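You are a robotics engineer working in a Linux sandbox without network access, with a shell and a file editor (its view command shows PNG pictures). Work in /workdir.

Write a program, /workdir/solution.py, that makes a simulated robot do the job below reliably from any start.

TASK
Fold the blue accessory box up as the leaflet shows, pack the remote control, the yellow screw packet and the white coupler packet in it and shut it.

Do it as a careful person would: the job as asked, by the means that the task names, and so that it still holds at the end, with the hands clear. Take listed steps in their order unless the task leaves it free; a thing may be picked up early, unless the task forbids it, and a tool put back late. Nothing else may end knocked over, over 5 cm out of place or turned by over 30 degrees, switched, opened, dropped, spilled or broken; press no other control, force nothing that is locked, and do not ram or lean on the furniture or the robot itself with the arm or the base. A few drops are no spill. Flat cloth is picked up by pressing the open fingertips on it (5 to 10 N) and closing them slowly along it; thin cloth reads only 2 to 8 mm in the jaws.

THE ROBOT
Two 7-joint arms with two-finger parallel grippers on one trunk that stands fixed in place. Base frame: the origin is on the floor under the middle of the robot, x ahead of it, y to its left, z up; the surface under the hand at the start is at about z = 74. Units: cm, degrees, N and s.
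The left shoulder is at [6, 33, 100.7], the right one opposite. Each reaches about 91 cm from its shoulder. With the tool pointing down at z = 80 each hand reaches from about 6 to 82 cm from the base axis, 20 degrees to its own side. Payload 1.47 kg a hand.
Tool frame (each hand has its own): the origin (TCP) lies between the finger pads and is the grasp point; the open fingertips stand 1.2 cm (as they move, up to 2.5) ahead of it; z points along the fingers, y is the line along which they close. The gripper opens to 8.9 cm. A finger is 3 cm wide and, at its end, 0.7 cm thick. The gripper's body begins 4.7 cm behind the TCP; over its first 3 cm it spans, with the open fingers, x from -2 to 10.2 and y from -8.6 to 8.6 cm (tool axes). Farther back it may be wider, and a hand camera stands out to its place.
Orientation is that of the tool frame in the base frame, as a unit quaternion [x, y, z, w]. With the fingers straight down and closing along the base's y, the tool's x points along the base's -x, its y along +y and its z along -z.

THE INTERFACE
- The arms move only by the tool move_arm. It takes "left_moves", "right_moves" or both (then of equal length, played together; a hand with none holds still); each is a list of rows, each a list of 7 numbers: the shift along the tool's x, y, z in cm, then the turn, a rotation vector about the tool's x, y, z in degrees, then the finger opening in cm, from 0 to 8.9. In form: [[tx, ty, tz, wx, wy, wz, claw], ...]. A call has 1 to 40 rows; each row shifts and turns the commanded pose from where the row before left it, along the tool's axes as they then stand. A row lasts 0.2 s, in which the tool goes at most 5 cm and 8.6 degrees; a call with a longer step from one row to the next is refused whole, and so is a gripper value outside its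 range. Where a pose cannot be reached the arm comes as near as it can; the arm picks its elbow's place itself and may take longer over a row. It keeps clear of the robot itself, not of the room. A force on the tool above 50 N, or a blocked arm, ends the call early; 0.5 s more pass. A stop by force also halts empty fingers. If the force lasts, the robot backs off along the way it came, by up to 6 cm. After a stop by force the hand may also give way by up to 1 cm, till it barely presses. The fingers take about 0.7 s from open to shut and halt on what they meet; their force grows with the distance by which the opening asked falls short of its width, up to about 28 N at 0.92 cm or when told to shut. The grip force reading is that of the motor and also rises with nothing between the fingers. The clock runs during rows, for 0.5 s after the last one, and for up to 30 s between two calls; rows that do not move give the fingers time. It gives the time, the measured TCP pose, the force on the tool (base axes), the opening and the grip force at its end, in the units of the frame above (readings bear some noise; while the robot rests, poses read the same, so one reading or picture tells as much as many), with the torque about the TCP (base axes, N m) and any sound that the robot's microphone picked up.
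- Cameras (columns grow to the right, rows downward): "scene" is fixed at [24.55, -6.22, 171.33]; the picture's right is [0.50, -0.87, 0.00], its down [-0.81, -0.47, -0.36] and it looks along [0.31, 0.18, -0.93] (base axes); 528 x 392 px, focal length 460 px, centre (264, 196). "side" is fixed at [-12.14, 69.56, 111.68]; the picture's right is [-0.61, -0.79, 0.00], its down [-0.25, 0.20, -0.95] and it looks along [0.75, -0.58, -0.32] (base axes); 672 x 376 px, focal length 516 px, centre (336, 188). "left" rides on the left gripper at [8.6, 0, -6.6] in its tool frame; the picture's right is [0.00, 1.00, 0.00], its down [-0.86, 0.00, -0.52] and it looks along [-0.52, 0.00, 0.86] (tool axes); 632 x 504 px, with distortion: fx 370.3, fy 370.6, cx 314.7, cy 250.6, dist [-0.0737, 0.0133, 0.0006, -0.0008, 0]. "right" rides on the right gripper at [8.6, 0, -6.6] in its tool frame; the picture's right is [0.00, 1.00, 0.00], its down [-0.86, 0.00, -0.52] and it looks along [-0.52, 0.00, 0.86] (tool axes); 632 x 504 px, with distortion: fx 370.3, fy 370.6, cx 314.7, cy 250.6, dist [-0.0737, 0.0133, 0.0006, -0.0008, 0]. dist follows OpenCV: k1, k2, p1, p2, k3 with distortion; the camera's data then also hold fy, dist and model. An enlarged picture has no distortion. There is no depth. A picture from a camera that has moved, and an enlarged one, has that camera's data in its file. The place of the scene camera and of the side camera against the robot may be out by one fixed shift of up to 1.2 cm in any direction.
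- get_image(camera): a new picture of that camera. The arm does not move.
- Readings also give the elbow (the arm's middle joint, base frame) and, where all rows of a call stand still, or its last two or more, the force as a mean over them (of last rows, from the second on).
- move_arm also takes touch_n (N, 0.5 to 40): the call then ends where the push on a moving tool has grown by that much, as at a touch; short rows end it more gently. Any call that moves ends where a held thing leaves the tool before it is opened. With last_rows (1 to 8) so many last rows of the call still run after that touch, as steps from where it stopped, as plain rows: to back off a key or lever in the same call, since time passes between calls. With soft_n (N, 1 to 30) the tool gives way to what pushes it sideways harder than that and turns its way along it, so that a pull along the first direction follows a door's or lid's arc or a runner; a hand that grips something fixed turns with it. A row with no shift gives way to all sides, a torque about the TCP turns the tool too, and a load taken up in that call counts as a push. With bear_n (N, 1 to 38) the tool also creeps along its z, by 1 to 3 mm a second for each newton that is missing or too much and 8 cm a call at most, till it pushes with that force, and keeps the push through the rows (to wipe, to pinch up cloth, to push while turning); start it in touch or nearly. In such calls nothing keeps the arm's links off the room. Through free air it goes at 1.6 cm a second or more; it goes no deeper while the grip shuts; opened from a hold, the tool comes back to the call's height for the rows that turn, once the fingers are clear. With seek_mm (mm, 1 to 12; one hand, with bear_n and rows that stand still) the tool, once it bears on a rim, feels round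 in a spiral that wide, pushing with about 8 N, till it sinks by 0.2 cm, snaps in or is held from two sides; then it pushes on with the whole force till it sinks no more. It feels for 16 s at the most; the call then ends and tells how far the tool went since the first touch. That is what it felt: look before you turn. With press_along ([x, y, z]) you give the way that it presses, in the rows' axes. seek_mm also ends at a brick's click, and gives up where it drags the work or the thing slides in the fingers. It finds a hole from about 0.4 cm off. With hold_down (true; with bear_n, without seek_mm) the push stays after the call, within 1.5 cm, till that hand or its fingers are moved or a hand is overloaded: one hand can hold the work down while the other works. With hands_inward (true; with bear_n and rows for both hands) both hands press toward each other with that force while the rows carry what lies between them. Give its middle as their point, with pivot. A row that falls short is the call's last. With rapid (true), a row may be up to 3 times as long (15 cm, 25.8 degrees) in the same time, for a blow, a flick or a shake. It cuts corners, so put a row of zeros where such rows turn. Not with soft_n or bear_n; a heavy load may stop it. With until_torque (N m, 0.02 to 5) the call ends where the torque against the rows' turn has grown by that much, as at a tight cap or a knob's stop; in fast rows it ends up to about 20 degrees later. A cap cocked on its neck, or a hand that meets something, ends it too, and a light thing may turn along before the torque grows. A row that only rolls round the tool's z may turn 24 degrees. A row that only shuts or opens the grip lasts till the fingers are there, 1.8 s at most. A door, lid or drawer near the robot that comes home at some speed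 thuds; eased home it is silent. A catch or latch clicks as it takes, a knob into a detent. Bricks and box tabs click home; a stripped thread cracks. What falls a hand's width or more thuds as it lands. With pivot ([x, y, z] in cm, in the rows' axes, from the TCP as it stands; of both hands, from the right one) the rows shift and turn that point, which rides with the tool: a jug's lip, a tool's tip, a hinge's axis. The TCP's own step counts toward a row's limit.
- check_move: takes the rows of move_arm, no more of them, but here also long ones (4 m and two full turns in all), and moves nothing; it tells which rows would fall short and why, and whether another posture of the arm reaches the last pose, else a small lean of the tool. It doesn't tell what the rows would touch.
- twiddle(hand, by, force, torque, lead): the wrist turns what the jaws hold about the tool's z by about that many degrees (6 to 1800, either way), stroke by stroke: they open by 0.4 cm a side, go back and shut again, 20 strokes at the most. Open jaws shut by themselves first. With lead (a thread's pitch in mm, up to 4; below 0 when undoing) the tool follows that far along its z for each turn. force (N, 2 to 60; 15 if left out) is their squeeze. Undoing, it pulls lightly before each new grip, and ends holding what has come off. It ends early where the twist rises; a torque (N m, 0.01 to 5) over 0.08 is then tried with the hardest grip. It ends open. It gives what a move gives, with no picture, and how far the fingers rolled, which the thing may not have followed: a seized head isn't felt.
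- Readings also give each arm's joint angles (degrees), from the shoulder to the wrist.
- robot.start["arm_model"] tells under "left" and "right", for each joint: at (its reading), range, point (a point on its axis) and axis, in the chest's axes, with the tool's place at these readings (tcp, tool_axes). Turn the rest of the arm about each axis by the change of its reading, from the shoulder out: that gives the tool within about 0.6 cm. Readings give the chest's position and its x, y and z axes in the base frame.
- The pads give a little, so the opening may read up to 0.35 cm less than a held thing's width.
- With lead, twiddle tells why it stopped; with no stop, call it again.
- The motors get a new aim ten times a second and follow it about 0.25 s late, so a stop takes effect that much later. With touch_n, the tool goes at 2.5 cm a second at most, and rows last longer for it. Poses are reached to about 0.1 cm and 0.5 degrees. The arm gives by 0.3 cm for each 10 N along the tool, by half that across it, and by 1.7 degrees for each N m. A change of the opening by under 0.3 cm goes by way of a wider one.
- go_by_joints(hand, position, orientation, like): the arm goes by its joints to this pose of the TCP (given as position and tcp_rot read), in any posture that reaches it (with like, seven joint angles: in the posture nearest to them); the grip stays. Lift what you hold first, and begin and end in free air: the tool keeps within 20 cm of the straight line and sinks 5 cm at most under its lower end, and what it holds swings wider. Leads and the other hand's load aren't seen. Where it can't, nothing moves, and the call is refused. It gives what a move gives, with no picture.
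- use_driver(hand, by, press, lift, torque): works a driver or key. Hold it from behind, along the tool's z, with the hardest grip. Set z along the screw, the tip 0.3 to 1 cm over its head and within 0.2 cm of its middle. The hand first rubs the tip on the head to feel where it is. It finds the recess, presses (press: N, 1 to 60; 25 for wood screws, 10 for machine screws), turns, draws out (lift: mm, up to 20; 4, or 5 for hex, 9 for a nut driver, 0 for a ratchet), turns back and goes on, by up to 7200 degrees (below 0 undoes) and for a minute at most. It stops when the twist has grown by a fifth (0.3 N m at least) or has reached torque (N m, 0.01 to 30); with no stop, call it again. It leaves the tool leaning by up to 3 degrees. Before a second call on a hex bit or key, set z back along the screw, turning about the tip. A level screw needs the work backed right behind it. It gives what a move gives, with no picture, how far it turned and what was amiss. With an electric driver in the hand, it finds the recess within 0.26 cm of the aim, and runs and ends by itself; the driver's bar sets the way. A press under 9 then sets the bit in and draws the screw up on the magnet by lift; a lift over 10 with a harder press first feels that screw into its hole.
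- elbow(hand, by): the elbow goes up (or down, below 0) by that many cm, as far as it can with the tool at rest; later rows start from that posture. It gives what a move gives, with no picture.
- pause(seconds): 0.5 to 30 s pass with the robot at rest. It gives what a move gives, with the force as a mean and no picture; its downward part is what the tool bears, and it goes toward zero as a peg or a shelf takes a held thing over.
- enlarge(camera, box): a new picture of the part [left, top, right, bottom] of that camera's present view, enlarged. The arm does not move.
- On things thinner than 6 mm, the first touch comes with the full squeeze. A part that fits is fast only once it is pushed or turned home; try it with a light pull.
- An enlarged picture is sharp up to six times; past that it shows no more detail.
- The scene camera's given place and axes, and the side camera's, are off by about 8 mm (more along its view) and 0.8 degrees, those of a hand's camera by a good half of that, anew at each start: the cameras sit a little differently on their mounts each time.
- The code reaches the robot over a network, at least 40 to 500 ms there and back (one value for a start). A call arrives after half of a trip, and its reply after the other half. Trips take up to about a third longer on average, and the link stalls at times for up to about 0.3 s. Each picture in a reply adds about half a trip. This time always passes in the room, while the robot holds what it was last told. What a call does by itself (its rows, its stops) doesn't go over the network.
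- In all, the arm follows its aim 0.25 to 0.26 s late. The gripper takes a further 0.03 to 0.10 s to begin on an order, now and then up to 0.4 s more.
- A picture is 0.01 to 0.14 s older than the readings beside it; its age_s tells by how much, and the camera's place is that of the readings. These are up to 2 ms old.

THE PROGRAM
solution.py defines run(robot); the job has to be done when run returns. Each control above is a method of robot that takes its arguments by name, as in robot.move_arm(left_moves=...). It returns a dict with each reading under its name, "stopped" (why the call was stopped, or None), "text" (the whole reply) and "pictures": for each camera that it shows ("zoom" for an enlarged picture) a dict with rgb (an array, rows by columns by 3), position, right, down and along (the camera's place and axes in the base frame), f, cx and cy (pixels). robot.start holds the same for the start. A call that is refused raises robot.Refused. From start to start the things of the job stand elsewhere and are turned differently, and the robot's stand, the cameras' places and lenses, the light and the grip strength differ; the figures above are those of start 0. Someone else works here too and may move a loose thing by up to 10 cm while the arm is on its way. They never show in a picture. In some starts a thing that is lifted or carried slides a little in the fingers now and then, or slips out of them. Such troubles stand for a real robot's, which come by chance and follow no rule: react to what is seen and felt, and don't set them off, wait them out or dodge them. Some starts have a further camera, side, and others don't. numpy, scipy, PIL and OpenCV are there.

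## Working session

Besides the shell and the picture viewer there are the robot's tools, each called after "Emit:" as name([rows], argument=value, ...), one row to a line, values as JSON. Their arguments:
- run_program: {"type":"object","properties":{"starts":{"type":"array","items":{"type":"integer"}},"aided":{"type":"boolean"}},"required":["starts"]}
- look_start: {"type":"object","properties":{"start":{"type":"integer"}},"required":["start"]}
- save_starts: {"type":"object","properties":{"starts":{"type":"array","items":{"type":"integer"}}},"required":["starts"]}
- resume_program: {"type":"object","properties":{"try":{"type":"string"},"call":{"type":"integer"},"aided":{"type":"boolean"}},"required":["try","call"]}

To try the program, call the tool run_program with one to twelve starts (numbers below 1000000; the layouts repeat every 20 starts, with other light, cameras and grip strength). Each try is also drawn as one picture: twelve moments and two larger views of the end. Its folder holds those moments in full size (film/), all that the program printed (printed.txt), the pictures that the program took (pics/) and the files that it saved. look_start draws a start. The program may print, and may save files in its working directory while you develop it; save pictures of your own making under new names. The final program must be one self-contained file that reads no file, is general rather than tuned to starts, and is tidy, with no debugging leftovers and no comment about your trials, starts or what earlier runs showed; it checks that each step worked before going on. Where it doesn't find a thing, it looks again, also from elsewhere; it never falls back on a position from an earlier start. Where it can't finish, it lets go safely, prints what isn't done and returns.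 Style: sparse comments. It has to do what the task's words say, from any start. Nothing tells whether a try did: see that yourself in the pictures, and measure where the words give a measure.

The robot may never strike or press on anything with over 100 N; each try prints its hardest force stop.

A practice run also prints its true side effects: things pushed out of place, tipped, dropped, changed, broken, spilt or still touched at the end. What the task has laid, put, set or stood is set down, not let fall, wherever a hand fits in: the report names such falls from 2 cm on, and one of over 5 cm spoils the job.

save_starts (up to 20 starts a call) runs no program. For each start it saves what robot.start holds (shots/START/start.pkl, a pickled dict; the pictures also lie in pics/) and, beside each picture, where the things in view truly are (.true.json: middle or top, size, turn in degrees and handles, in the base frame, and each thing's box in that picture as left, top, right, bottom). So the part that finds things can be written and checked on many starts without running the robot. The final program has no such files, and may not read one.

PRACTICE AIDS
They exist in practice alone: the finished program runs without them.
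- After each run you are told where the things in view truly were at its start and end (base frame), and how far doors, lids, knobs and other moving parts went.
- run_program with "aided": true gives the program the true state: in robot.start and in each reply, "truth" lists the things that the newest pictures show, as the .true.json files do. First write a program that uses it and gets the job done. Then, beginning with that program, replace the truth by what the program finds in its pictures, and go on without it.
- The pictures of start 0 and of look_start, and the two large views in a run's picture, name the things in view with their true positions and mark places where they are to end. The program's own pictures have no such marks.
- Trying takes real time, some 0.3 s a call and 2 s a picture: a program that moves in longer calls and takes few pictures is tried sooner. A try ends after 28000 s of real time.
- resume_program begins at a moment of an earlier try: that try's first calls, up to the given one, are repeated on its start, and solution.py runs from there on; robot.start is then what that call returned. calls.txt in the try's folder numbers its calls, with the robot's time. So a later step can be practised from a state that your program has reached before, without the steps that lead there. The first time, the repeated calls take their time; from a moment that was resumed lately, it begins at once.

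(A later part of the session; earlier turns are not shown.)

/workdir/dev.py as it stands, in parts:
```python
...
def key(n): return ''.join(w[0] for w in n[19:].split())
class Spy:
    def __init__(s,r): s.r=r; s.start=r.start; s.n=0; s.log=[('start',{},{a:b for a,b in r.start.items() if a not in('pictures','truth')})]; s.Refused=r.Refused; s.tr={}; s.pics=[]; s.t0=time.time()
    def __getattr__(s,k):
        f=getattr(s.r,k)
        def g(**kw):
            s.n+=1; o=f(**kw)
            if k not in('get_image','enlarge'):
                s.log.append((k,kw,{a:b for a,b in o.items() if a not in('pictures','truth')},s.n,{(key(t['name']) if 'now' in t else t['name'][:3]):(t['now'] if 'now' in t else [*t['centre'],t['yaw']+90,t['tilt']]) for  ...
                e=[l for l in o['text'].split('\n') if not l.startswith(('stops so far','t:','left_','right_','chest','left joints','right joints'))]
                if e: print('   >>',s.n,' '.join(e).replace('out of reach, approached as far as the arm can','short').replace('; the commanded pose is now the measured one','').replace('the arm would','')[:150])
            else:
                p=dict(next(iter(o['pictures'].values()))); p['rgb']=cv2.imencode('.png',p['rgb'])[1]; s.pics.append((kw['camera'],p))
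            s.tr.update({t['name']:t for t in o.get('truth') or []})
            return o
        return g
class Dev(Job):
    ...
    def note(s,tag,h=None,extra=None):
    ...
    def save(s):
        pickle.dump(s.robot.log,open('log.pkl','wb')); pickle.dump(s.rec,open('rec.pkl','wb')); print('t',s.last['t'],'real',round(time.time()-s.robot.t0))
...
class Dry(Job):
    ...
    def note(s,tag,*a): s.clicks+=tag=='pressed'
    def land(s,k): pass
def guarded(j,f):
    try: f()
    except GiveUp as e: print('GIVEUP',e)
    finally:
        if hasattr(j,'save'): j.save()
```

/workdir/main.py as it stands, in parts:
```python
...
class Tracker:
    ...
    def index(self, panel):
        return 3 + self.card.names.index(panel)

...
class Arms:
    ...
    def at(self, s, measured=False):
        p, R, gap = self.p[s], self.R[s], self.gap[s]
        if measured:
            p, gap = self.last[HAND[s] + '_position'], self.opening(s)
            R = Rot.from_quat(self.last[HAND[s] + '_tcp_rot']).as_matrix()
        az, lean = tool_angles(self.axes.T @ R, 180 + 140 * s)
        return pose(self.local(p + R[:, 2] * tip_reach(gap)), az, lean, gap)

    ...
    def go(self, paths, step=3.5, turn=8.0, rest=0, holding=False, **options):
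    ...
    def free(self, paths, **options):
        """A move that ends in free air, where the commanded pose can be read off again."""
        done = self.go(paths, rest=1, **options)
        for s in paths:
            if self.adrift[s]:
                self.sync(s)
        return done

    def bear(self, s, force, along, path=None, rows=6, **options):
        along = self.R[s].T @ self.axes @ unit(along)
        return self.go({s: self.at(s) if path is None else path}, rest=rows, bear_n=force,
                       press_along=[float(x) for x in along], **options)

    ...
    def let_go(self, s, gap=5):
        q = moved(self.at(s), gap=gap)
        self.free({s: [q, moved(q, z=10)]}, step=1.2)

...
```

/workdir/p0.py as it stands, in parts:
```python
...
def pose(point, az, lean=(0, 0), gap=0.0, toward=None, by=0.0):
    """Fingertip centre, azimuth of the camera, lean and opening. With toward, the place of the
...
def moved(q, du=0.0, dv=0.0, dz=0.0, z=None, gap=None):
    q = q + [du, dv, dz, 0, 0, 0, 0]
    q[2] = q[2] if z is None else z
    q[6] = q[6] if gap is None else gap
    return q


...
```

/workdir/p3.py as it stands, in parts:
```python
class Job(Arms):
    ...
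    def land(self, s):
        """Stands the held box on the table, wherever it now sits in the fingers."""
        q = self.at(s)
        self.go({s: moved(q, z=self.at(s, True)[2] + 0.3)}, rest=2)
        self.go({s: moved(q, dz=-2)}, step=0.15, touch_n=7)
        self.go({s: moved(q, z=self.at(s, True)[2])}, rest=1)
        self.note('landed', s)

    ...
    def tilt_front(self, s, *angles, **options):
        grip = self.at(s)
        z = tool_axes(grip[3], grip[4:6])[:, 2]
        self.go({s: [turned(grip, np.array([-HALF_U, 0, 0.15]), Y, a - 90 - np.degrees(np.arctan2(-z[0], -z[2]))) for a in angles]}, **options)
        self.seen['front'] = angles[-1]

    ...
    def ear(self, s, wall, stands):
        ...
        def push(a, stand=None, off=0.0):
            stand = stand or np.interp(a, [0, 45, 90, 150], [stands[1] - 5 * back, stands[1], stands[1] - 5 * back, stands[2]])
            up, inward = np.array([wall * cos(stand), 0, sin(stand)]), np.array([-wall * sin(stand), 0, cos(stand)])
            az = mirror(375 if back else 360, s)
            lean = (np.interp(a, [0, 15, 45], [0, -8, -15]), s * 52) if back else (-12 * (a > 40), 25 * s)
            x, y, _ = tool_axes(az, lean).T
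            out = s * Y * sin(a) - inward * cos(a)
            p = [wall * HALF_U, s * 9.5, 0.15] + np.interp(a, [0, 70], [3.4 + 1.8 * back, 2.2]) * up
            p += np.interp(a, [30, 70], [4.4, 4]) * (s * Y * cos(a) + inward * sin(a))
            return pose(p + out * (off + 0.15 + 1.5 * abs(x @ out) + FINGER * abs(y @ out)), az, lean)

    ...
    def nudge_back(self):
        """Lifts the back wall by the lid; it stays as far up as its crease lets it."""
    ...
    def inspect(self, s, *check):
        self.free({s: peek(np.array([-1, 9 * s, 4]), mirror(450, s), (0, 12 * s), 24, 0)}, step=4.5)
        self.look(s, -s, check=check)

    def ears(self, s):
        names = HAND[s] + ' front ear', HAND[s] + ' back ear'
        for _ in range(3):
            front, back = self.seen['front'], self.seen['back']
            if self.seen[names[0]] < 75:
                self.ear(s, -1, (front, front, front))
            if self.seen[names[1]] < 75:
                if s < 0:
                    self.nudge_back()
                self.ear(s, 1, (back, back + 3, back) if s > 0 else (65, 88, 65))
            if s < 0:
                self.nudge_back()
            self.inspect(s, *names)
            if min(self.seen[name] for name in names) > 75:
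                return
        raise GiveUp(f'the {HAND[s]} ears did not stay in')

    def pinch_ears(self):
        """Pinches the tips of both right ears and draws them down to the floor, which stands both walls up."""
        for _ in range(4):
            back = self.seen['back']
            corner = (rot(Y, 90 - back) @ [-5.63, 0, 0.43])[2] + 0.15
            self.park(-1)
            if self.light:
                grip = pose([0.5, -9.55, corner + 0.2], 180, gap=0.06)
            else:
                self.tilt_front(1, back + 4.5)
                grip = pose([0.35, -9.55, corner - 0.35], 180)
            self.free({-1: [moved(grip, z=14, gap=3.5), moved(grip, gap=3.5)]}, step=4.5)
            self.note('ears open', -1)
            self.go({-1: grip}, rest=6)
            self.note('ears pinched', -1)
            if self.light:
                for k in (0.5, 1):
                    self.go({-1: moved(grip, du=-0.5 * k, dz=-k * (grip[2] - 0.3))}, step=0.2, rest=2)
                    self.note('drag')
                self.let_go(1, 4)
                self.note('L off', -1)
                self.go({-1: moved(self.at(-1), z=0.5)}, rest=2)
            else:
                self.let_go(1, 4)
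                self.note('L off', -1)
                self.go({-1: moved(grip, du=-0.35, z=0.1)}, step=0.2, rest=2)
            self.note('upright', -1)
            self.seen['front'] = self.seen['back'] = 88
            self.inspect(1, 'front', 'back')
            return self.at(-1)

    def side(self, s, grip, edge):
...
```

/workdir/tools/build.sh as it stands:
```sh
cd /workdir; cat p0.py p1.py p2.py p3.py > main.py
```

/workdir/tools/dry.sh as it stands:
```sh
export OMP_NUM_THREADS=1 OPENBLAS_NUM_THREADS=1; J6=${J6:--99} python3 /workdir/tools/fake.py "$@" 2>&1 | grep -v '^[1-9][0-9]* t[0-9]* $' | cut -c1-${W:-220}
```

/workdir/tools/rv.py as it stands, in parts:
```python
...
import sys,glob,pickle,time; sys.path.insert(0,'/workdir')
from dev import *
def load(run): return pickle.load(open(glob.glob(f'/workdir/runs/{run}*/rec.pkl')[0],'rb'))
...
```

Emit:
run_program(starts=[0,9,5,18], aided=true)

```text
start 0: the program ran to its end; ended at 296 s after 117 calls; force stops 0; side effects: accessory box front is still touched; picture: runs/046_start0/film.png
truly, at the start (base frame, cm): blue accessory box middle [38.7, 15.6, 74.1], turned -89.0 degrees; remote control middle [59.8, -2.4, 75.8], turned -82.0 degrees; blue accessory box inside top [39.1, 15.6, 74.3], turned -89.0 degrees; yellow screw packet middle [60.9, -9.7, 75.8], turned -82.0 degrees; white coupler packet middle [62.0, -17.1, 75.8], turned -82.0 degrees; blue accessory box left outer wall middle [38.4, 29.1, 74.1], turned to 0.0 degrees (shut 90.0, open 0.0); blue accessory box back wall middle [48.5, 15.8, 74.1], turned to -0.0 degrees (shut 90.0, open 0.0); blue accessory box left back ear middle [48.1, 28.1, 74.1], turned to 0.0 degrees (shut 90.0, open 0.0); blue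 accessory box left wall top middle [38.3, 33.1, 74.1], turned to 0.0 degrees (shut 90.0, open 0.0); blue accessory box front wall middle [28.9, 15.4, 74.1], turned to 0.0 degrees (shut 90.0, open 0.0); blue accessory box left front ear middle [28.7, 27.7, 74.1], turned to -0.0 degrees (shut 90.0, open 0.0); blue accessory box left inner wall middle [38.2, 37.0, 74.1], turned to 0.0 degrees (shut 90.0, open 0.0); blue accessory box lid middle [58.1, 16.0, 74.1], turned to -0.0 degrees (shut 90.0, open 0.0); blue accessory box right inner wall middle [39.1, -5.8, 74.1], turned to 0.0 degrees (shut 90.0, open 0.0); blue accessory box left lid wing middle [57.9, 27.5, 74.1], turned to 0.0 degrees (shut 90.0, open 0.0); red t-shirt middle [37.0, -37.0, 77.3]
truly, at the end (base frame, cm): blue accessory box middle [43.0, 14.8, 74.7], turned -90.0 degrees; remote control middle [59.8, -2.4, 75.8], turned -82.0 degrees; blue accessory box inside top [43.4, 14.8, 74.9], turned -90.0 degrees; yellow screw packet middle [60.9, -9.7, 75.8], turned -82.0 degrees; white coupler packet middle [62.0, -17.1, 75.8], turned -82.0 degrees; blue accessory box front wall middle [36.9, 15.0, 78.4], turned to 89.5 degrees (shut 90.0, open 0.0); blue accessory box left front ear middle [36.8, 27.2, 77.7], turned to -1.0 degrees (shut 90.0, open 0.0); blue accessory box right front ear middle [39.6, 5.6, 78.7], turned to 92.4 degrees (shut 90.0, open 0.0); blue accessory box right lid wing middle [53.2, 3.9, 87.8], turned to 1.5 degrees (shut 90.0, open 0.0); blue accessory box back wall middle [50.2, 14.9, 78.1], turned to 73.2 degrees (shut 90.0, open 0.0); blue accessory box left outer wall middle [43.0, 28.3, 74.2], turned to 2.1 degrees (shut 90.0, open 0.0); blue accessory box right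 back ear middle [49.7, 2.7, 78.7], turned to 11.5 degrees (shut 90.0, open 0.0); blue accessory box left back ear middle [50.2, 27.2, 77.5], turned to 1.3 degrees (shut 90.0, open 0.0); blue accessory box left wall top middle [43.0, 32.3, 74.2], turned to 0.5 degrees (shut 90.0, open 0.0); blue accessory box right outer wall middle [43.0, 1.3, 75.2], turned to -1.1 degrees (shut 90.0, open 0.0); blue accessory box lid middle [53.3, 15.3, 87.3], turned to -1.4 degrees (shut 90.0, open 0.0)
truly, parts that move: blue accessory box left outer wall turns from 90 (shut) to 0 (open) degrees: 0 at the start, -1.1 to 2.1 on the way, 2.1 at the end; blue accessory box back wall turns from 90 (shut) to 0 (open) degrees: -0 at the start, -0 to 136.5 on the way, 73.2 at the end; blue accessory box left back ear turns from 90 (shut) to 0 (open) degrees: 0 at the start, -0.5 to 1.3 on the way, 1.3 at the end; blue accessory box left wall top turns from 90 (shut) to 0 (open) degrees: 0 at the start, 0 to 0.5 on the way, 0.5 at the end; blue accessory box front wall turns from 90 (shut) to 0 (open) degrees: 0 at the start, -26.8 to 135.4 on the way, 89.5 at the end; blue accessory box left front ear turns from 90 (shut) to 0 (open) degrees: -0 at the start, -1.4 to -0 on the way, -1 at the end; blue accessory box left inner wall turns from 90 (shut) to 0 (open) degrees: 0 at the start, 0 to 0 on the way, -0 at the end; blue accessory box lid turns from 90 (shut) to 0 (open) degrees: -0 at the start, -11.7 to 2.8 on the way, -1.4 at the end
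4] back 112: l[11.9  3.1 15.7] F[-1.  0. 10.] g0.27 25N fw=5 bw=99 box[10.   0.5  0.3]
[55] back over: l[16.2  3.1 11.7] F[-0.  1.  5.] g0.27 25N fw=-27 l=3 bw=136 box[10.3  0.4  0.3]
[56] back home: l[ 4.5  3.2 16.3] F[-0.  1.  0.] g0.27 25N fw=-3 bw=74 box[7.  0.4 0.3]
[57] back home: l[-6.2  2.8  3.9] F[-0.  0.  0.] g0.27 25N fw=89 bw=60 l=0
   >> 59 stopped in row 8 (left hand): the force on the tool changed by as much as was asked; the commanded pose now lies on the row's line, as far along as th
[60] landed: l[-6.2  2.9  3.7] F[ 0. -1.  1.] g0.27 25N 
[63] look: [38.7 15.6  1.8] sh[0.7 0.5 0.8] e[ 0.02  0.1  -0.18] bw=60.7/61
   >> 70 stopped in row 4 (left hand): the force on the tool changed by as much as was asked; the commanded pose now lies on the row's line, as far along as th
[71] landed: l[-6.2  3.1  3.7] F[ 0.  1. -0.] g0.27 24N 
[75] look: [43.  14.2  0. ] sh[0.5 0.6 0.4] e[-0.02  0.17  0.05] bw=62.0/62
[77] ear over: r[-3.2 -6.4  2.3] F[ 1. -0.  1.] g0.00 rfe=170 bw=64
[80] nudged: r[  7.  -11.4  12.9] F[ 0.  0. -0.] g0.00 bw=93 rfe=93
[81] nudge off: r[ 13.6 -21.8  10.6] F[ 0. -0. -0.] g0.00 bw=71
[83] ear over: r[ 5.7 -7.5  3.6] F[  6. -18.  13.] g0.00 rbe=9 fw=92 row=-3 rlw=5 bw=114 l=-12 box[-0.8  0.4 -0. ]
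[86] nudged: r[  7.1 -11.5  12.8] F[ 0.  0. -0.] g0.00 rlw=2 fw=90 rbe=4 bw=93 l=-1
[87] nudge off: r[ 13.6 -21.9  10.6] F[-0.  0. -1.] g0.00 bw=73
[91] look: [43.  14.3 -0. ] sh[0.4 0.7 0.5] e[ 0.03  0.3  -0.02] rfe=93.4/93 rbe=2.2/4
[93] nudged: r[  7.  -11.4  12.8] F[ 0. -0.  0.] g0.00 bw=93
[94] nudge off: r[ 13.6 -21.9  10.6] F[0. 0. 0.] g0.00 bw=73
[96] ear over: r[ 6.  -7.4  3.6] F[  7. -19.  10.] g0.00 rbe=11 fw=92 rlw=6 bw=113 l=-11 rwt=3 box[-0.7  0.5  1. ]
[99] nudged: r[  7.  -11.4  12.9] F[ 0. -0. -0.] g0.00 rlw=2 fw=90 rbe=7 bw=93 l=-2
[100] nudge off: r[ 13.8 -21.8  10.6] F[ 0. -0.  0.] g0.00 bw=73
[104] look: [43.  14.4 -0. ] sh[0.4 0.7 0.6] e[ 0.02  0.35 -0.03] rfe=92.7/92 rbe=5.9/7
[106] nudged: r[  7.1 -11.5  12.9] F[ 0. -0.  0.] g0.00 bw=93
[107] nudge off: r[ 13.8 -21.8  10.7] F[ 0. -0.  0.] g0.00 bw=73
[109] ear over: r[ 6.8 -8.   3.7] F[ 14. -27.   7.] g0.00 rbe=27 fw=92 row=-8 bw=108 box[-0.7  2.1  7. ]
[112] nudged: r[  7.2 -11.3  13. ] F[ 0. -0. -0.] g0.00 fw=90 rbe=12 bw=93 row=-1
[113] nudge off: r[ 13.8 -21.8  10.7] F[ 0.  0. -0.] g0.00 bw=73
[117] look: [43.  15.4 -0. ] sh[0.3 0.4 0.7] e[-0.    0.61 -0.02] FIXED rfe=92.5/92 rbe=10.6/12 row=11.0/-1!
GIVEUP the right ears did not stay in
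t 295.1 real 786

start 9: the program ran to its end; ended at 323 s after 122 calls; force stops 0; side effects: accessory box front is still touched; picture: runs/046_start9/film.png
truly, at the start (base frame, cm): blue accessory box middle [53.2, 9.9, 74.1], turned -93.0 degrees; remote control middle [65.0, -19.2, 75.8], turned -8.0 degrees; blue accessory box inside top [53.6, 9.9, 74.3], turned -93.0 degrees; yellow screw packet middle [72.3, -20.3, 75.8], turned -8.0 degrees; white coupler packet middle [79.7, -21.3, 75.8], turned -8.0 degrees; blue accessory box left back ear middle [63.5, 21.6, 74.1], turned to 0.0 degrees (shut 90.0, open 0.0); blue accessory box left outer wall middle [54.0, 23.4, 74.1], turned to 0.0 degrees (shut 90.0, open 0.0); blue accessory box back wall middle [63.0, 9.4, 74.1], turned to -0.0 degrees (shut 90.0, open 0.0); blue accessory box left wall top middle [54.2, 27.4, 74.1], turned to 0.0 degrees (shut 90.0, open 0.0); blue accessory box left lid wing middle [73.3, 20.3, 74.1], turned to 0.0 degrees (shut 90.0, open 0.0); blue accessory box left inner wall middle [54.4, 31.3, 74.1], turned to 0.0 degrees (shut 90.0, open 0.0); blue accessory box lid middle [72.6, 8.9, 74.1], turned to -0.0 degrees (shut 90.0, open 0.0); blue accessory box left front ear middle [44.2, 22.7, 74.1], turned to -0.0 degrees (shut 90.0, open 0.0); blue accessory box right inner wall middle [52.1, -11.5, 74.1], turned to 0.0 degrees (shut 90.0, open 0.0); blue accessory box right wall top middle [52.3, -7.5, 74.1], turned to 0.0 degrees (shut 90.0, open 0.0); blue accessory box front wall middle [43.5, 10.4, 74.1], turned to 0.0 degrees (shut 90.0, open 0.0)
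truly, at the end (base frame, cm): blue accessory box middle [45.3, 14.3, 74.4], turned -89.0 degrees; remote control middle [65.0, -19.2, 75.8], turned -8.0 degrees; blue accessory box inside top [45.7, 14.3, 74.6], turned -89.0 degrees; yellow screw packet middle [72.3, -20.3, 75.8], turned -8.0 degrees; white coupler packet middle [79.7, -21.3, 75.8], turned -8.0 degrees; blue accessory box front wall middle [39.2, 14.3, 78.2], turned to 88.6 degrees (shut 90.0, open 0.0); blue accessory box left front ear middle [39.0, 26.5, 78.0], turned to -0.7 degrees (shut 90.0, open 0.0); blue accessory box right front ear middle [42.0, 4.9, 78.2], turned to 92.7 degrees (shut 90.0, open 0.0); blue accessory box right lid wing middle [55.9, 3.1, 87.0], turned to 1.5 degrees (shut 90.0, open 0.0); blue accessory box back wall middle [52.7, 14.4, 77.7], turned to 72.2 degrees (shut 90.0, open 0.0); blue accessory box left outer wall middle [45.2, 27.8, 74.3], turned to 0.8 degrees (shut 90.0, open 0.0); blue accessory box left back ear middle [52.6, 26.6, 77.4], turned to -0.8 degrees (shut 90.0, open 0.0); blue accessory box right back ear middle [52.5, 2.1, 77.8], turned to 5.8 degrees (shut 90.0, open 0.0); blue accessory box left wall top middle [45.2, 31.8, 74.3], turned to 0.4 degrees (shut 90.0, open 0.0); blue accessory box right outer wall middle [45.5, 0.8, 74.5], turned to -1.5 degrees (shut 90.0, open 0.0); blue accessory box lid middle [55.9, 14.5, 86.8], turned to 0.2 degrees (shut 90.0, open 0.0)
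truly, parts that move: blue accessory box left back ear turns from 90 (shut) to 0 (open) degrees: 0 at the start, -0.8 to 0.2 on the way, -0.8 at the end; blue accessory box left outer wall turns from 90 (shut) to 0 (open) degrees: 0 at the start, -1.4 to 1.5 on the way, 0.8 at the end; blue accessory box back wall turns from 90 (shut) to 0 (open) degrees: -0 at the start, -0 to 136.2 on the way, 72.2 at the end; blue accessory box left wall top turns from 90 (shut) to 0 (open) degrees: 0 at the start, 0 to 0.4 on the way, 0.4 at the end; blue accessory box left lid wing turns from 90 (shut) to 0 (open) degrees: 0 at the start, 0 to 0.2 on the way, 0.2 at the end; blue accessory box left inner wall turns from 90 (shut) to 0 (open) degrees: 0 at the start, 0 to 0 on the way, -0 at the end; blue accessory box lid turns from 90 (shut) to 0 (open) degrees: -0 at the start, -9.8 to 0.4 on the way, 0.2 at the end; blue accessory box left front ear turns from 90 (shut) to 0 (open) degrees: -0 at the start, -0.9 to -0 on the way, -0.7 at the end
[ 4.6  2.9 16.9] F[-1. -0. -0.] g0.29 25N fw=-2 bw=73 box[ 7.  -0.2 -0.1]
[61] back home: l[-6.3  3.   3.8] F[-0.  1.  4.] g0.29 25N fw=90 bw=60
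   >> 63 stopped in row 5 (left hand): the force on the tool changed by as much as was asked; the commanded pose now lies on the row's line, as far along as th
[64] landed: l[-6.3  3.   3.9] F[-0. -0.  2.] g0.29 25N 
[67] look: [46.8 10.6 -3.1] sh[0.7 0.4 0.7] e[ 0.    0.16 -0.11] bw=60.9/61
   >> 74 stopped in row 6 (left hand): the force on the tool changed by as much as was asked; the commanded pose now lies on the row's line, as far along as th
[75] landed: l[-6.   2.7  3.8] F[0. 0. 1.] g0.29 26N  box[ 0.2 -0.1  1. ]
[79] look: [45.4 14.   0.3] sh[0.5 0.5 0.4] e[ 0.02  0.14 -0.66] bw=63.4/63
[81] ear over: r[-3.3 -6.2  2.5] F[ 1. -0.  1.] g0.01 rfe=170 bw=66
[84] nudged: r[  7.  -11.4  12.8] F[ 0.  0. -0.] g0.01 bw=93 rfe=93
[85] nudge off: r[ 13.5 -21.9  10.4] F[-1. -0. -0.] g0.01 bw=69 box[-0.  -0.1  0.7]
[87] ear over: r[ 5.8 -7.1  3.8] F[ 10. -12.  10.] g0.01 fw=92 rbe=18 row=-5 rlw=8 bw=110 l=-7 rwt=4 box[-0.9  0.4 -0.3]
[90] nudged: r[  7.  -11.4  12.9] F[ 0.  0. -0.] g0.01 rlw=2 fw=90 rbe=4 bw=93 l=0 row=-2
[91] nudge off: r[ 13.6 -21.7  10.6] F[-0.  0.  0.] g0.01 bw=73
[95] look: [45.4 14.3  0.2] sh[0.4 0.5 0.4] e[ 0.1   0.46 -0.83] low=-4.5/1 rfe=94.6/93 rbe=0.9/4
[97] nudged: r[  7.2 -11.4  12.8] F[ 0. -0. -0.] g0.01 bw=92
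[98] nudge off: r[ 13.6 -21.8  10.6] F[ 0. -0.  1.] g0.01 bw=73 box[-0.1 -0.5  0.8]
[100] ear over: r[ 6.1 -7.3  3.5] F[ 11. -13.   2.] g0.01 rbe=12 fw=92 rlw=7 bw=112 rwt=1 l=-8 box[-0.9  0.8  0.8]
[103] nudged: r[  7.2 -11.3  13. ] F[ 0. -0.  0.] g0.01 rlw=2 fw=89 rbe=5 bw=93 l=0
[104] nudge off: r[ 13.6 -21.9  10.7] F[ 0.  0. -0.] g0.01 bw=72
[108] look: [45.4 14.8  0.1] sh[0.4 0.5 0.4] e[ 0.07  0.62 -0.95] FIXED low=-5.5/1 rfe=96.1/93 rbe=-0.2/5 row=4.9/-1
[110] nudged: r[  7.3 -11.4  13. ] F[0. 0. 0.] g0.01 bw=93 box[ 0.  0. -1.]
[111] nudge off: r[ 13.7 -21.8  10.7] F[ 1. -0. -1.] g0.01 bw=72 box[ 0.  0. -1.]
[113] ear over: r[ 6.1 -7.2  3.5] F[  9. -14.   3.] g0.01 fw=92 rbe=10 rlw=5 bw=113 l=-10 box[-0.6  0.9  0. ]
[116] nudged: r[  7.3 -11.4  13. ] F[ 0. -0.  0.] g0.01 rlw=2 fw=89 rbe=6 bw=93 l=0 box[ 0.  0. -1.]
[117] nudge off: r[ 13.9 -21.8  10.7] F[ 0.  1. -0.] g0.01 bw=72 box[ 0.   0.1 -1. ]
[122] look: [45.4 14.7  0.1] sh[0.4 0.5 0.3 0.4] e[ 0.1   0.44 -0.85] low=-4.7/1 lwt=6.0/0 rfe=97.8/93 rbe=2.1/6 row=4.7/-2
GIVEUP the right ears did not stay in
t 321.1 real 848

start 5: the program ran to its end; ended at 433 s after 159 calls; force stops 0; side effects: accessory box right front ear is still touched; accessory box right back ear is still touched; accessory box right side is still touched; accessory box left side is still touched; accessory box left inner is still touched; picture: runs/046_start5/film.png
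truly, at the start (base frame, cm): blue accessory box middle [34.3, 21.5, 74.1], turned -68.0 degrees; remote control middle [58.0, 2.5, 75.8], turned -85.0 degrees; blue accessory box inside top [34.7, 21.7, 74.3], turned -68.0 degrees; yellow screw packet middle [58.7, -4.8, 75.8], turned -85.0 degrees; white coupler packet middle [59.3, -12.3, 75.8], turned -85.0 degrees; blue accessory box right inner wall middle [42.3, 1.7, 74.1], turned to 0.0 degrees (shut 90.0, open 0.0); goods board middle [57.7, -4.9, 74.5], turned -85.0 degrees; blue accessory box right wall top middle [40.8, 5.3, 74.1], turned to 0.0 degrees (shut 90.0, open 0.0); blue accessory box back wall middle [43.4, 25.2, 74.1], turned to -0.0 degrees (shut 90.0, open 0.0); blue accessory box right outer wall middle [39.4, 9.0, 74.1], turned to 0.0 degrees (shut 90.0, open 0.0); blue accessory box right back ear middle [47.9, 13.8, 74.1], turned to 0.0 degrees (shut 90.0, open 0.0); blue accessory box left back ear middle [38.7, 36.5, 74.1], turned to 0.0 degrees (shut 90.0, open 0.0); blue accessory box lid middle [52.4, 28.8, 74.1], turned to -0.0 degrees (shut 90.0, open 0.0); blue accessory box right front ear middle [29.9, 6.5, 74.1], turned to -0.0 degrees (shut 90.0, open 0.0); blue accessory box left outer wall middle [29.3, 34.0, 74.1], turned to 0.0 degrees (shut 90.0, open 0.0); blue accessory box front wall middle [25.2, 17.9, 74.1], turned to 0.0 degrees (shut 90.0, open 0.0)
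truly, at the end (base frame, cm): blue accessory box middle [41.2, 17.0, 74.5], turned -89.0 degrees; remote control middle [58.0, 2.5, 75.8], turned -85.0 degrees; blue accessory box inside top [41.6, 17.0, 74.6], turned -89.0 degrees; yellow screw packet middle [58.7, -4.8, 75.8], turned -85.0 degrees; white coupler packet middle [59.3, -12.3, 75.8], turned -85.0 degrees; blue accessory box left outer wall middle [40.9, 26.9, 78.2], turned to 89.3 degrees (shut 90.0, open 0.0); blue accessory box left inner wall middle [41.0, 24.3, 79.6], turned to 109.3 degrees (shut 90.0, open 0.0); blue accessory box left front ear middle [37.1, 26.4, 78.3], turned to 89.4 degrees (shut 90.0, open 0.0); blue accessory box right outer wall middle [41.5, 3.5, 74.3], turned to -2.1 degrees (shut 90.0, open 0.0); blue accessory box right front ear middle [37.5, 6.8, 78.3], turned to 76.6 degrees (shut 90.0, open 0.0); blue accessory box left wall top middle [40.9, 26.7, 82.1], turned to 32.0 degrees (shut 90.0, open 0.0); blue accessory box right back ear middle [45.8, 6.9, 78.6], turned to 75.8 degrees (shut 90.0, open 0.0); blue accessory box left back ear middle [45.3, 26.6, 78.6], turned to 89.3 degrees (shut 90.0, open 0.0); blue accessory box right wall top middle [41.6, -0.5, 74.2], turned to 1.3 degrees (shut 90.0, open 0.0); blue accessory box front wall middle [34.5, 16.8, 78.0], turned to 82.5 degrees (shut 90.0, open 0.0); blue accessory box right inner wall middle [41.7, -4.4, 74.2], turned to 1.1 degrees (shut 90.0, open 0.0)
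truly, parts that move: blue accessory box right inner wall turns from 90 (shut) to 0 (open) degrees: 0 at the start, -1 to 2.6 on the way, 1.1 at the end; blue accessory box right wall top turns from 90 (shut) to 0 (open) degrees: 0 at the start, -1.2 to 4.7 on the way, 1.3 at the end; blue accessory box back wall turns from 90 (shut) to 0 (open) degrees: -0 at the start, -0 to 136.8 on the way, 73.2 at the end; blue accessory box right outer wall turns from 90 (shut) to 0 (open) degrees: 0 at the start, -7 to 5.9 on the way, -2.1 at the end; blue accessory box right back ear turns from 90 (shut) to 0 (open) degrees: 0 at the start, 0 to 158.8 on the way, 75.8 at the end; blue accessory box left back ear turns from 90 (shut) to 0 (open) degrees: 0 at the start, -0.6 to 159.1 on the way, 89.3 at the end; blue accessory box lid turns from 90 (shut) to 0 (open) degrees: -0 at the start, -10.2 to 2.4 on the way, 0.3 at the end; blue accessory box right front ear turns from 90 (shut) to 0 (open) degrees: -0 at the start, -0.6 to 172 on the way, 76.6 at the end
 -0. -1.] g0.00 bw=74
[105] look: [41.9 15.7 -0.5] sh[0.4 0.3 0.7] e[ 0.01  0.73 -0.5 ] FIXED low=-4.0/2 rfe=88.2/94 rbe=5.9/10 rlw=-5.4/2 row=9.4/-1!
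[107] nudged: r[  7.2 -11.4  12.9] F[ 0. -0.  0.] g0.00 bw=93
[108] nudge off: r[ 13.7 -21.6  10.6] F[-1.  0.  1.] g0.00 bw=73
[110] ear over: r[ 5.1 -6.   3.4] F[-1. -1.  0.] g0.00 rbe=159 bw=58 box[0.1 0.1 1. ]
[113] nudged: r[  7.3 -11.3  13. ] F[ 0. -0. -0.] g0.00 rbe=87 bw=92
[114] nudge off: r[ 13.9 -21.7  10.6] F[-1.  1. -0.] g0.00 bw=74
[118] look: [41.9 15.4 -0.5] sh[0.4 0.4 0.6] e[ 0.01  0.45 -0.52] low=-3.7/2 rfe=91.7/94 rbe=89.7/87 rlw=-3.7/2 row=10.0/-1!
[122] ears open: r[ 0.3 -9.2  1.7] F[-0. -1.  0.] g3.47 0N fw=78 bw=72
[123] ears pinched: r[ 0.2 -9.6  1.6] F[ 1. -2.  0.] g0.33 25N rbe=92 bw=71
[124] L off: r[ 0.2 -9.3  1.7] F[-1.  0.  1.] g0.30 25N rfe=90
[125] upright: r[-0.  -9.1  0.8] F[-2. -1.  8.] g0.30 24N 
[129] look: [41.8 15.7 -2. ] sh[0.6 0.6 0.6] e[-0.12  0.01 -1.04] fw=78.0/78 bw=71.0/71 rfe=97.0/90
[131] ear over: l[-3.7  6.2  2.8] F[ 1. -0.  0.] g0.00 lfe=161 box[ 0.1 -0.2  1. ]
[134] ear over: l[4.5 6.  3.1] F[-1.  0. -0.] g0.00 lbe=159 lfe=88 bw=72 fw=79
[139] look: [41.9 15.5 -1.9] sh[0.6 0.6 0.8] e[-0.09 -0.   -0.95] lfe=89.6/88 lbe=88.0/87 rfe=98.9/91
[143] rolled: l[-2.2 22.4  5.5] F[-1.  1.  1.] g0.00 r[  0.3 -10.    2.2] F[-1. -1.  0.] g0.30 25N row=6 box[-0.2 -0.7  1.9]
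[144] side 60: l[-2.2 16.7 10.5] F[-0.  1.  0.] g0.00 r[ 0.2 -9.6  0.6] F[-3. -1.  4.] g0.30 25N liw=6 row=1 lwt=7 low=56 box[-0.3 -0.2  1.9]
[146] roll 120: l[-2.2  7.8  5.7] F[-1. -2.  8.] g4.79 4N lwt=34 liw=94 lfe=92 low=90 lbe=93 box[-0.3 -0.2  2.9]
[148] squeezed: l[-1.8  9.3  2.6] F[  5. -10.  12.] g5.86 14N liw=108 lwt=26 rfe=79 rbe=79 lbe=89 fw=81 box[-0.5  1.5  0.9]
[149] pressed: l[-1.7  9.3  1.8] F[-5.  3. 36.] g5.49 15N liw=105 lwt=30 box[-0.4  1.1  1.9]
[151] relaxed: l[-2.4  9.6  2.1] F[ 4. -3.  0.] g5.43 15N liw=108 box[-0.7  1.4  2.9]
[152] squeezed: l[-2.3  9.5  1.9] F[ 3. -3.  2.] g5.37 15N  box[-0.6  1.3  2.9]
[153] pressed: l[-2.1  9.3  1.7] F[-8.  4. 32.] g5.44 15N fw=82 box[-0.6  1.2  2.9]
[155] relaxed: l[-2.4  9.6  2.1] F[ 4. -2. -0.] g5.36 15N rbe=76 box[-0.7  1.4  2.9]
[156] squeezed: l[-2.3  9.4  1.8] F[ 2. -3.  2.] g5.36 16N  box[-0.7  1.2  2.9]
[157] pressed: l[-2.1  9.4  1.7] F[-12.   4.  38.] g5.45 15N lwt=35 box[-0.6  1.2  2.9]
[159] relaxed: l[-2.4  9.7  2.1] F[ 4. -3.  0.] g5.33 15N row=-2 lwt=32 box[-0.7  1.5  2.9]
GIVEUP the left wall did not lock
t 433.2 real 1124

start 18: the program ran to its end; ended at 447 s after 159 calls; force stops 0; side effects: accessory box is still touched; accessory box right front ear is still touched; accessory box right back ear is still touched; accessory box right side is still touched; accessory box left inner is still touched; picture: runs/046_start18/film.png
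truly, at the start (base frame, cm): blue accessory box middle [36.8, 17.4, 74.1], turned -76.0 degrees; remote control middle [59.8, 2.0, 75.8], turned -93.0 degrees; blue accessory box inside top [37.2, 17.5, 74.3], turned -76.0 degrees; yellow screw packet middle [59.4, -5.4, 75.8], turned -93.0 degrees; white coupler packet middle [59.1, -12.9, 75.8], turned -93.0 degrees; blue accessory box left lid wing middle [53.1, 33.1, 74.1], turned to 0.0 degrees (shut 90.0, open 0.0); blue accessory box lid middle [55.7, 22.0, 74.1], turned to -0.0 degrees (shut 90.0, open 0.0); blue accessory box tuck flap middle [64.8, 24.1, 74.1], turned to -0.0 degrees (shut 90.0, open 0.0); blue accessory box left back ear middle [43.3, 31.6, 74.1], turned to 0.0 degrees (shut 90.0, open 0.0); blue accessory box back wall middle [46.4, 19.7, 74.1], turned to -0.0 degrees (shut 90.0, open 0.0); blue accessory box right inner wall middle [41.9, -3.4, 74.1], turned to 0.0 degrees (shut 90.0, open 0.0); blue accessory box right wall top middle [41.0, 0.4, 74.1], turned to 0.0 degrees (shut 90.0, open 0.0); blue accessory box right lid wing middle [58.5, 10.8, 74.1], turned to 0.0 degrees (shut 90.0, open 0.0); goods board middle [58.4, -5.4, 74.5], turned -93.0 degrees; blue accessory box left outer wall middle [33.7, 30.5, 74.1], turned to 0.0 degrees (shut 90.0, open 0.0); blue accessory box right outer wall middle [40.0, 4.2, 74.1], turned to 0.0 degrees (shut 90.0, open 0.0)
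truly, at the end (base frame, cm): blue accessory box middle [42.6, 14.3, 74.2], turned -90.0 degrees; remote control middle [59.8, 2.0, 75.8], turned -93.0 degrees; blue accessory box inside top [43.0, 14.3, 74.3], turned -90.0 degrees; yellow screw packet middle [59.5, -5.4, 75.8], turned -93.0 degrees; white coupler packet middle [59.1, -12.9, 75.8], turned -93.0 degrees; blue accessory box left front ear middle [39.1, 23.8, 77.8], turned to 89.6 degrees (shut 90.0, open 0.0); blue accessory box left outer wall middle [42.6, 24.1, 77.8], turned to 89.8 degrees (shut 90.0, open 0.0); blue accessory box left inner wall middle [42.6, 22.8, 78.3], turned to 114.7 degrees (shut 90.0, open 0.0); blue accessory box right front ear middle [39.0, 4.8, 77.8], turned to 89.2 degrees (shut 90.0, open 0.0); blue accessory box right back ear middle [46.4, 4.7, 78.0], turned to 89.2 degrees (shut 90.0, open 0.0); blue accessory box left wall top middle [42.6, 23.8, 81.7], turned to 53.8 degrees (shut 90.0, open 0.0); blue accessory box right outer wall middle [42.5, 0.8, 74.2], turned to -0.0 degrees (shut 90.0, open 0.0); blue accessory box left back ear middle [46.5, 23.8, 78.0], turned to 89.5 degrees (shut 90.0, open 0.0); blue accessory box right wall top middle [42.5, -3.2, 74.2], turned to 0.9 degrees (shut 90.0, open 0.0); blue accessory box front wall middle [36.2, 14.3, 77.8], turned to 87.1 degrees (shut 90.0, open 0.0); blue accessory box back wall middle [49.2, 14.2, 77.8], turned to 82.2 degrees (shut 90.0, open 0.0)
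truly, parts that move: blue accessory box left lid wing turns from 90 (shut) to 0 (open) degrees: 0 at the start, 0 to 0.1 on the way, 0.1 at the end; blue accessory box lid turns from 90 (shut) to 0 (open) degrees: -0 at the start, -8.4 to 1.8 on the way, 0.7 at the end; blue accessory box tuck flap turns from 90 (shut) to 0 (open) degrees: -0 at the start, -1.2 to 0.1 on the way, -1.1 at the end; blue accessory box left back ear turns from 90 (shut) to 0 (open) degrees: 0 at the start, -1 to 163.6 on the way, 89.5 at the end; blue accessory box back wall turns from 90 (shut) to 0 (open) degrees: -0 at the start, -0 to 136.7 on the way, 82.2 at the end; blue accessory box right inner wall turns from 90 (shut) to 0 (open) degrees: 0 at the start, 0 to 2.9 on the way, 1.1 at the end; blue accessory box right wall top turns from 90 (shut) to 0 (open) degrees: 0 at the start, 0 to 4.5 on the way, 0.9 at the end; blue accessory box right lid wing turns from 90 (shut) to 0 (open) degrees: 0 at the start, 0 to 6.9 on the way, 1.3 at the end
00 bw=73
[104] look: [42.9 14.3 -0.3] sh[0.4 0.4 0.4] e[-0.11  0.51 -0.33] rfe=92.7/95 rbe=5.4/9 row=7.3/-1
[106] nudged: r[  7.1 -11.3  13. ] F[ 0. -0.  0.] g0.00 bw=94
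[107] nudge off: r[ 13.8 -21.8  10.7] F[ 0. -0. -1.] g0.00 bw=73
[109] ear over: r[ 4.9 -5.8  3.3] F[-1. -0.  0.] g0.00 rbe=159 bw=61 box[ 0.1 -0.3  1.3]
[112] nudged: r[  7.2 -11.3  12.9] F[ 1. -0.  0.] g0.00 rbe=87 bw=92
[113] nudge off: r[ 13.8 -21.8  10.7] F[-1. -0. -0.] g0.00 bw=74
[117] look: [42.9 14.2 -0.3] sh[0.4 0.5 0.6] e[-0.11  0.34 -0.34] rfe=93.6/95 rbe=90.4/87 row=5.7/-2
[121] ears open: r[ 0.  -9.6  1.7] F[0. 0. 0.] g3.47 0N fw=78 bw=71
[122] ears pinched: r[ 0.1 -9.7  1.7] F[ 1. -2.  0.] g0.31 25N rfe=90 rbe=90
[123] L off: r[ 0.1 -9.6  1.6] F[ 0.  0. -0.] g0.28 25N 
[124] upright: r[ 0.1 -9.4  0.9] F[-0. -1. 13.] g0.31 25N fw=81 bw=72
[128] look: [42.9 14.1 -0.6] sh[0.5 0.6 0.8] e[-0.09 -0.02 -0.62] fw=81.1/81 bw=72.9/73
[130] ear over: l[-3.6  6.3  2.8] F[ 1.  0. -0.] g0.00 lfe=166 fw=82 bw=74
[133] ear over: l[4.4 6.2 3.1] F[-1.  0.  0.] g0.00 lbe=164 lfe=92 bw=75 fw=84 box[-0.   0.1  0.6]
[138] look: [42.9 14.1 -0.9] sh[0.6 0.7 0.7] e[-0.13 -0.09 -0.92] lfe=92.4/92 lbe=90.4/90
[142] rolled: l[-2.5 22.4  5.7] F[ 0.  1. -0.] g0.00 r[-0.2 -9.7  2. ] F[ 0. -0. -0.] g0.29 25N row=7 box[-0.3 -0.4  0.9]
[143] side 60: l[-2.4 16.6 10.4] F[-1. -0.  0.] g0.00 r[-0.2 -9.3  0.6] F[-2. -0.  9.] g0.31 24N liw=6 row=1 lwt=6 low=58 box[-0.4  0.1  0.9]
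[145] roll 120: l[-2.5  7.9  5.4] F[-1. -0.  1.] g4.61 1N lwt=54 liw=70 low=89 fw=85 bw=77 box[-0.3  0.1  0.9]
[147] squeezed: l[-2.1  9.5  1.8] F[ 3. -3.  3.] g1.85 21N liw=119 fw=87 bw=79 box[-0.5  0.4  0.9]
[148] pressed: l[-2.   9.5  1.3] F[-8.  6. 32.] g1.50 18N liw=123 rbe=88 lwt=51 bw=80 box[-0.4  0.3  0.9]
[150] relaxed: l[-2.5  9.5  1.8] F[ 0. -1.  0.] g2.95 1N liw=117 bw=82 box[-0.6  0.4  1.9]
[151] squeezed: l[-2.5  9.6  1.5] F[ 2. -0.  0.] g1.04 6N liw=121 lwt=58 box[-0.5  0.2  1.9]
[152] pressed: l[-2.4  9.6  1.2] F[-14.   8.  37.] g1.00 4N liw=117 lwt=63 box[-0.5  0.1  0.9]
[154] relaxed: l[-2.5  9.6  1.8] F[ 0. -1. -0.] g3.05 0N lwt=53 box[-0.5  0.3  0.9]
   >> 155 stopped in row 9 (left hand): the held thing left the tool
[156] squeezed: l[-2.4  9.6  1.4] F[ 0.  1. -1.] g0.96 10N liw=120 lwt=60 box[-0.3  0.2  0.9]
[157] pressed: l[-2.2  9.6  1.2] F[-12.   8.  31.] g0.96 9N liw=117 lwt=63
[159] relaxed: l[-2.3  9.5  1.8] F[ 0. -1.  0.] g3.03 0N lwt=54 box[-0.3  0.2  0.9]
GIVEUP the left wall did not lock
t 446.6 real 1180
```

```bash
cd /workdir
python - <<'E'
s=open('p3.py').read()
def rep(a,b,n=1):
    global s
    assert s.count(a)>=1,a
    s=s.replace(a,b)
def between(a,b,new):
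    global s
    i=s.index(a); j=s.index(b,i); s=s[:i]+new+s[j:]
rep("np.interp(a, [0, 70], [3.4 + 1.8 * back, 2.2]) * up","(np.interp(a, [0, 70], [3.4, 2.2]) + back * np.interp(stand, [65, 82], [1.8, 0]) * (a == 0)) * up")
rep("step=0.15, touch_n=7)","step=0.15, touch_n=13)")
rep("self.go({s: moved(q, z=self.at(s, True)[2])}, rest=1)","self.go({s: moved(q, z=self.at(s, True)[2] - 0.1)}, rest=1)")
rep("""                self.nudge_back()
            self.inspect(s, *names)""","""                self.land(1)
                self.nudge_back()
            self.inspect(s, *names)""")
between("            if self.light:\n                grip","            self.note('upright'",'''            if self.light:
                grip = pose([0.5, -9.55, corner - 0.2], 180, gap=0.06)
            else:
                self.tilt_front(1, back + 4.5)
                grip = pose([0.4, -9.55, corner - 0.3], 180)
            self.free({-1: [moved(grip, z=14, gap=3.5), moved(grip, gap=3.5)]}, step=4.5)
            self.note('ears open', -1)
            self.go({-1: grip}, rest=6)
            self.note('ears pinched', -1)
            if self.light:
                self.bear(-1, 12, [-0.25, 0, -1], rows=10)
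                self.note('drag')
                self.bear(-1, 20, -Z, rows=6, hold_down=True)
                self.note('drag')
                self.let_go(1, 4)
            else:
                self.let_go(1, 4)
                self.note('L off', -1)
                self.bear(-1, 30, -Z, rows=12, hold_down=True)
''')
rep("            return self.at(-1)\n","            return moved(self.at(-1), z=0.1)\n")
open('p3.py','w').write(s)
s=open('dev.py').read()
rep("class Spy:","""import builtins
LINES=[]
def print(*a):
    LINES.append(' '.join(map(str,a)))
    if not os.environ.get('FAKE') and not os.path.exists('p0.py'): open('dbg.txt','a').write(LINES[-1]+'\\n')
class Spy:""")
rep("        if hasattr(j,'save'): j.save()","        if hasattr(j,'save'): j.save(); open('dbg.txt','w').write('\\n'.join(LINES)+'\\n'); builtins.print('\\n'.join(LINES[-3:]))")
rep("                if e: print(","                if e and 'changed by as much' not in e[0]: print(")
s=s.replace("    if not os.environ.get('FAKE') and not os.path.exists('p0.py'): open('dbg.txt','a').write(LINES[-1]+'\\n')\n","")
open('dev.py','w').write(s)
E
sed -i 's/^from dev import \*/from dev import *; from builtins import print/' tools/rv.py; sh tools/build.sh; sh tools/dry.sh 0 5; grep -n "nudged\|ear over\|landed" runs/046_start5/printed.txt | head -8 | cut -c1-200
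```

```text
0 t546 side:828 ljump25
12:[47] landed: l[-6.2  3.2  3.8] F[-1.  0.  0.] g0.26 25N 
19:[61] landed: l[-6.1  3.   3.9] F[ 1. -1.  1.] g0.28 25N 
22:[72] landed: l[-6.2  2.8  3.9] F[-0.  1.  0.] g0.28 25N 
24:[78] ear over: r[-3.3 -6.4  2.4] F[2. 0. 1.] g0.00 rfe=172 bw=63
25:[81] nudged: r[  6.9 -11.6  12.7] F[0. 0. 0.] g0.00 bw=94 rfe=94
27:[84] ear over: r[ 5.8 -7.5  3.7] F[  8. -17.   8.] g0.00 rbe=10 fw=92 row=-3 rlw=6 bw=113 l=-10 rwt=2 box[-0.8  0.5  0.1]
28:[87] nudged: r[  6.9 -11.5  12.9] F[0. 0. 0.] g0.00 rlw=2 fw=90 rbe=5 bw=94 l=-0
31:[94] nudged: r[  7.2 -11.4  12.9] F[0. 0. 0.] g0.00 bw=93
```

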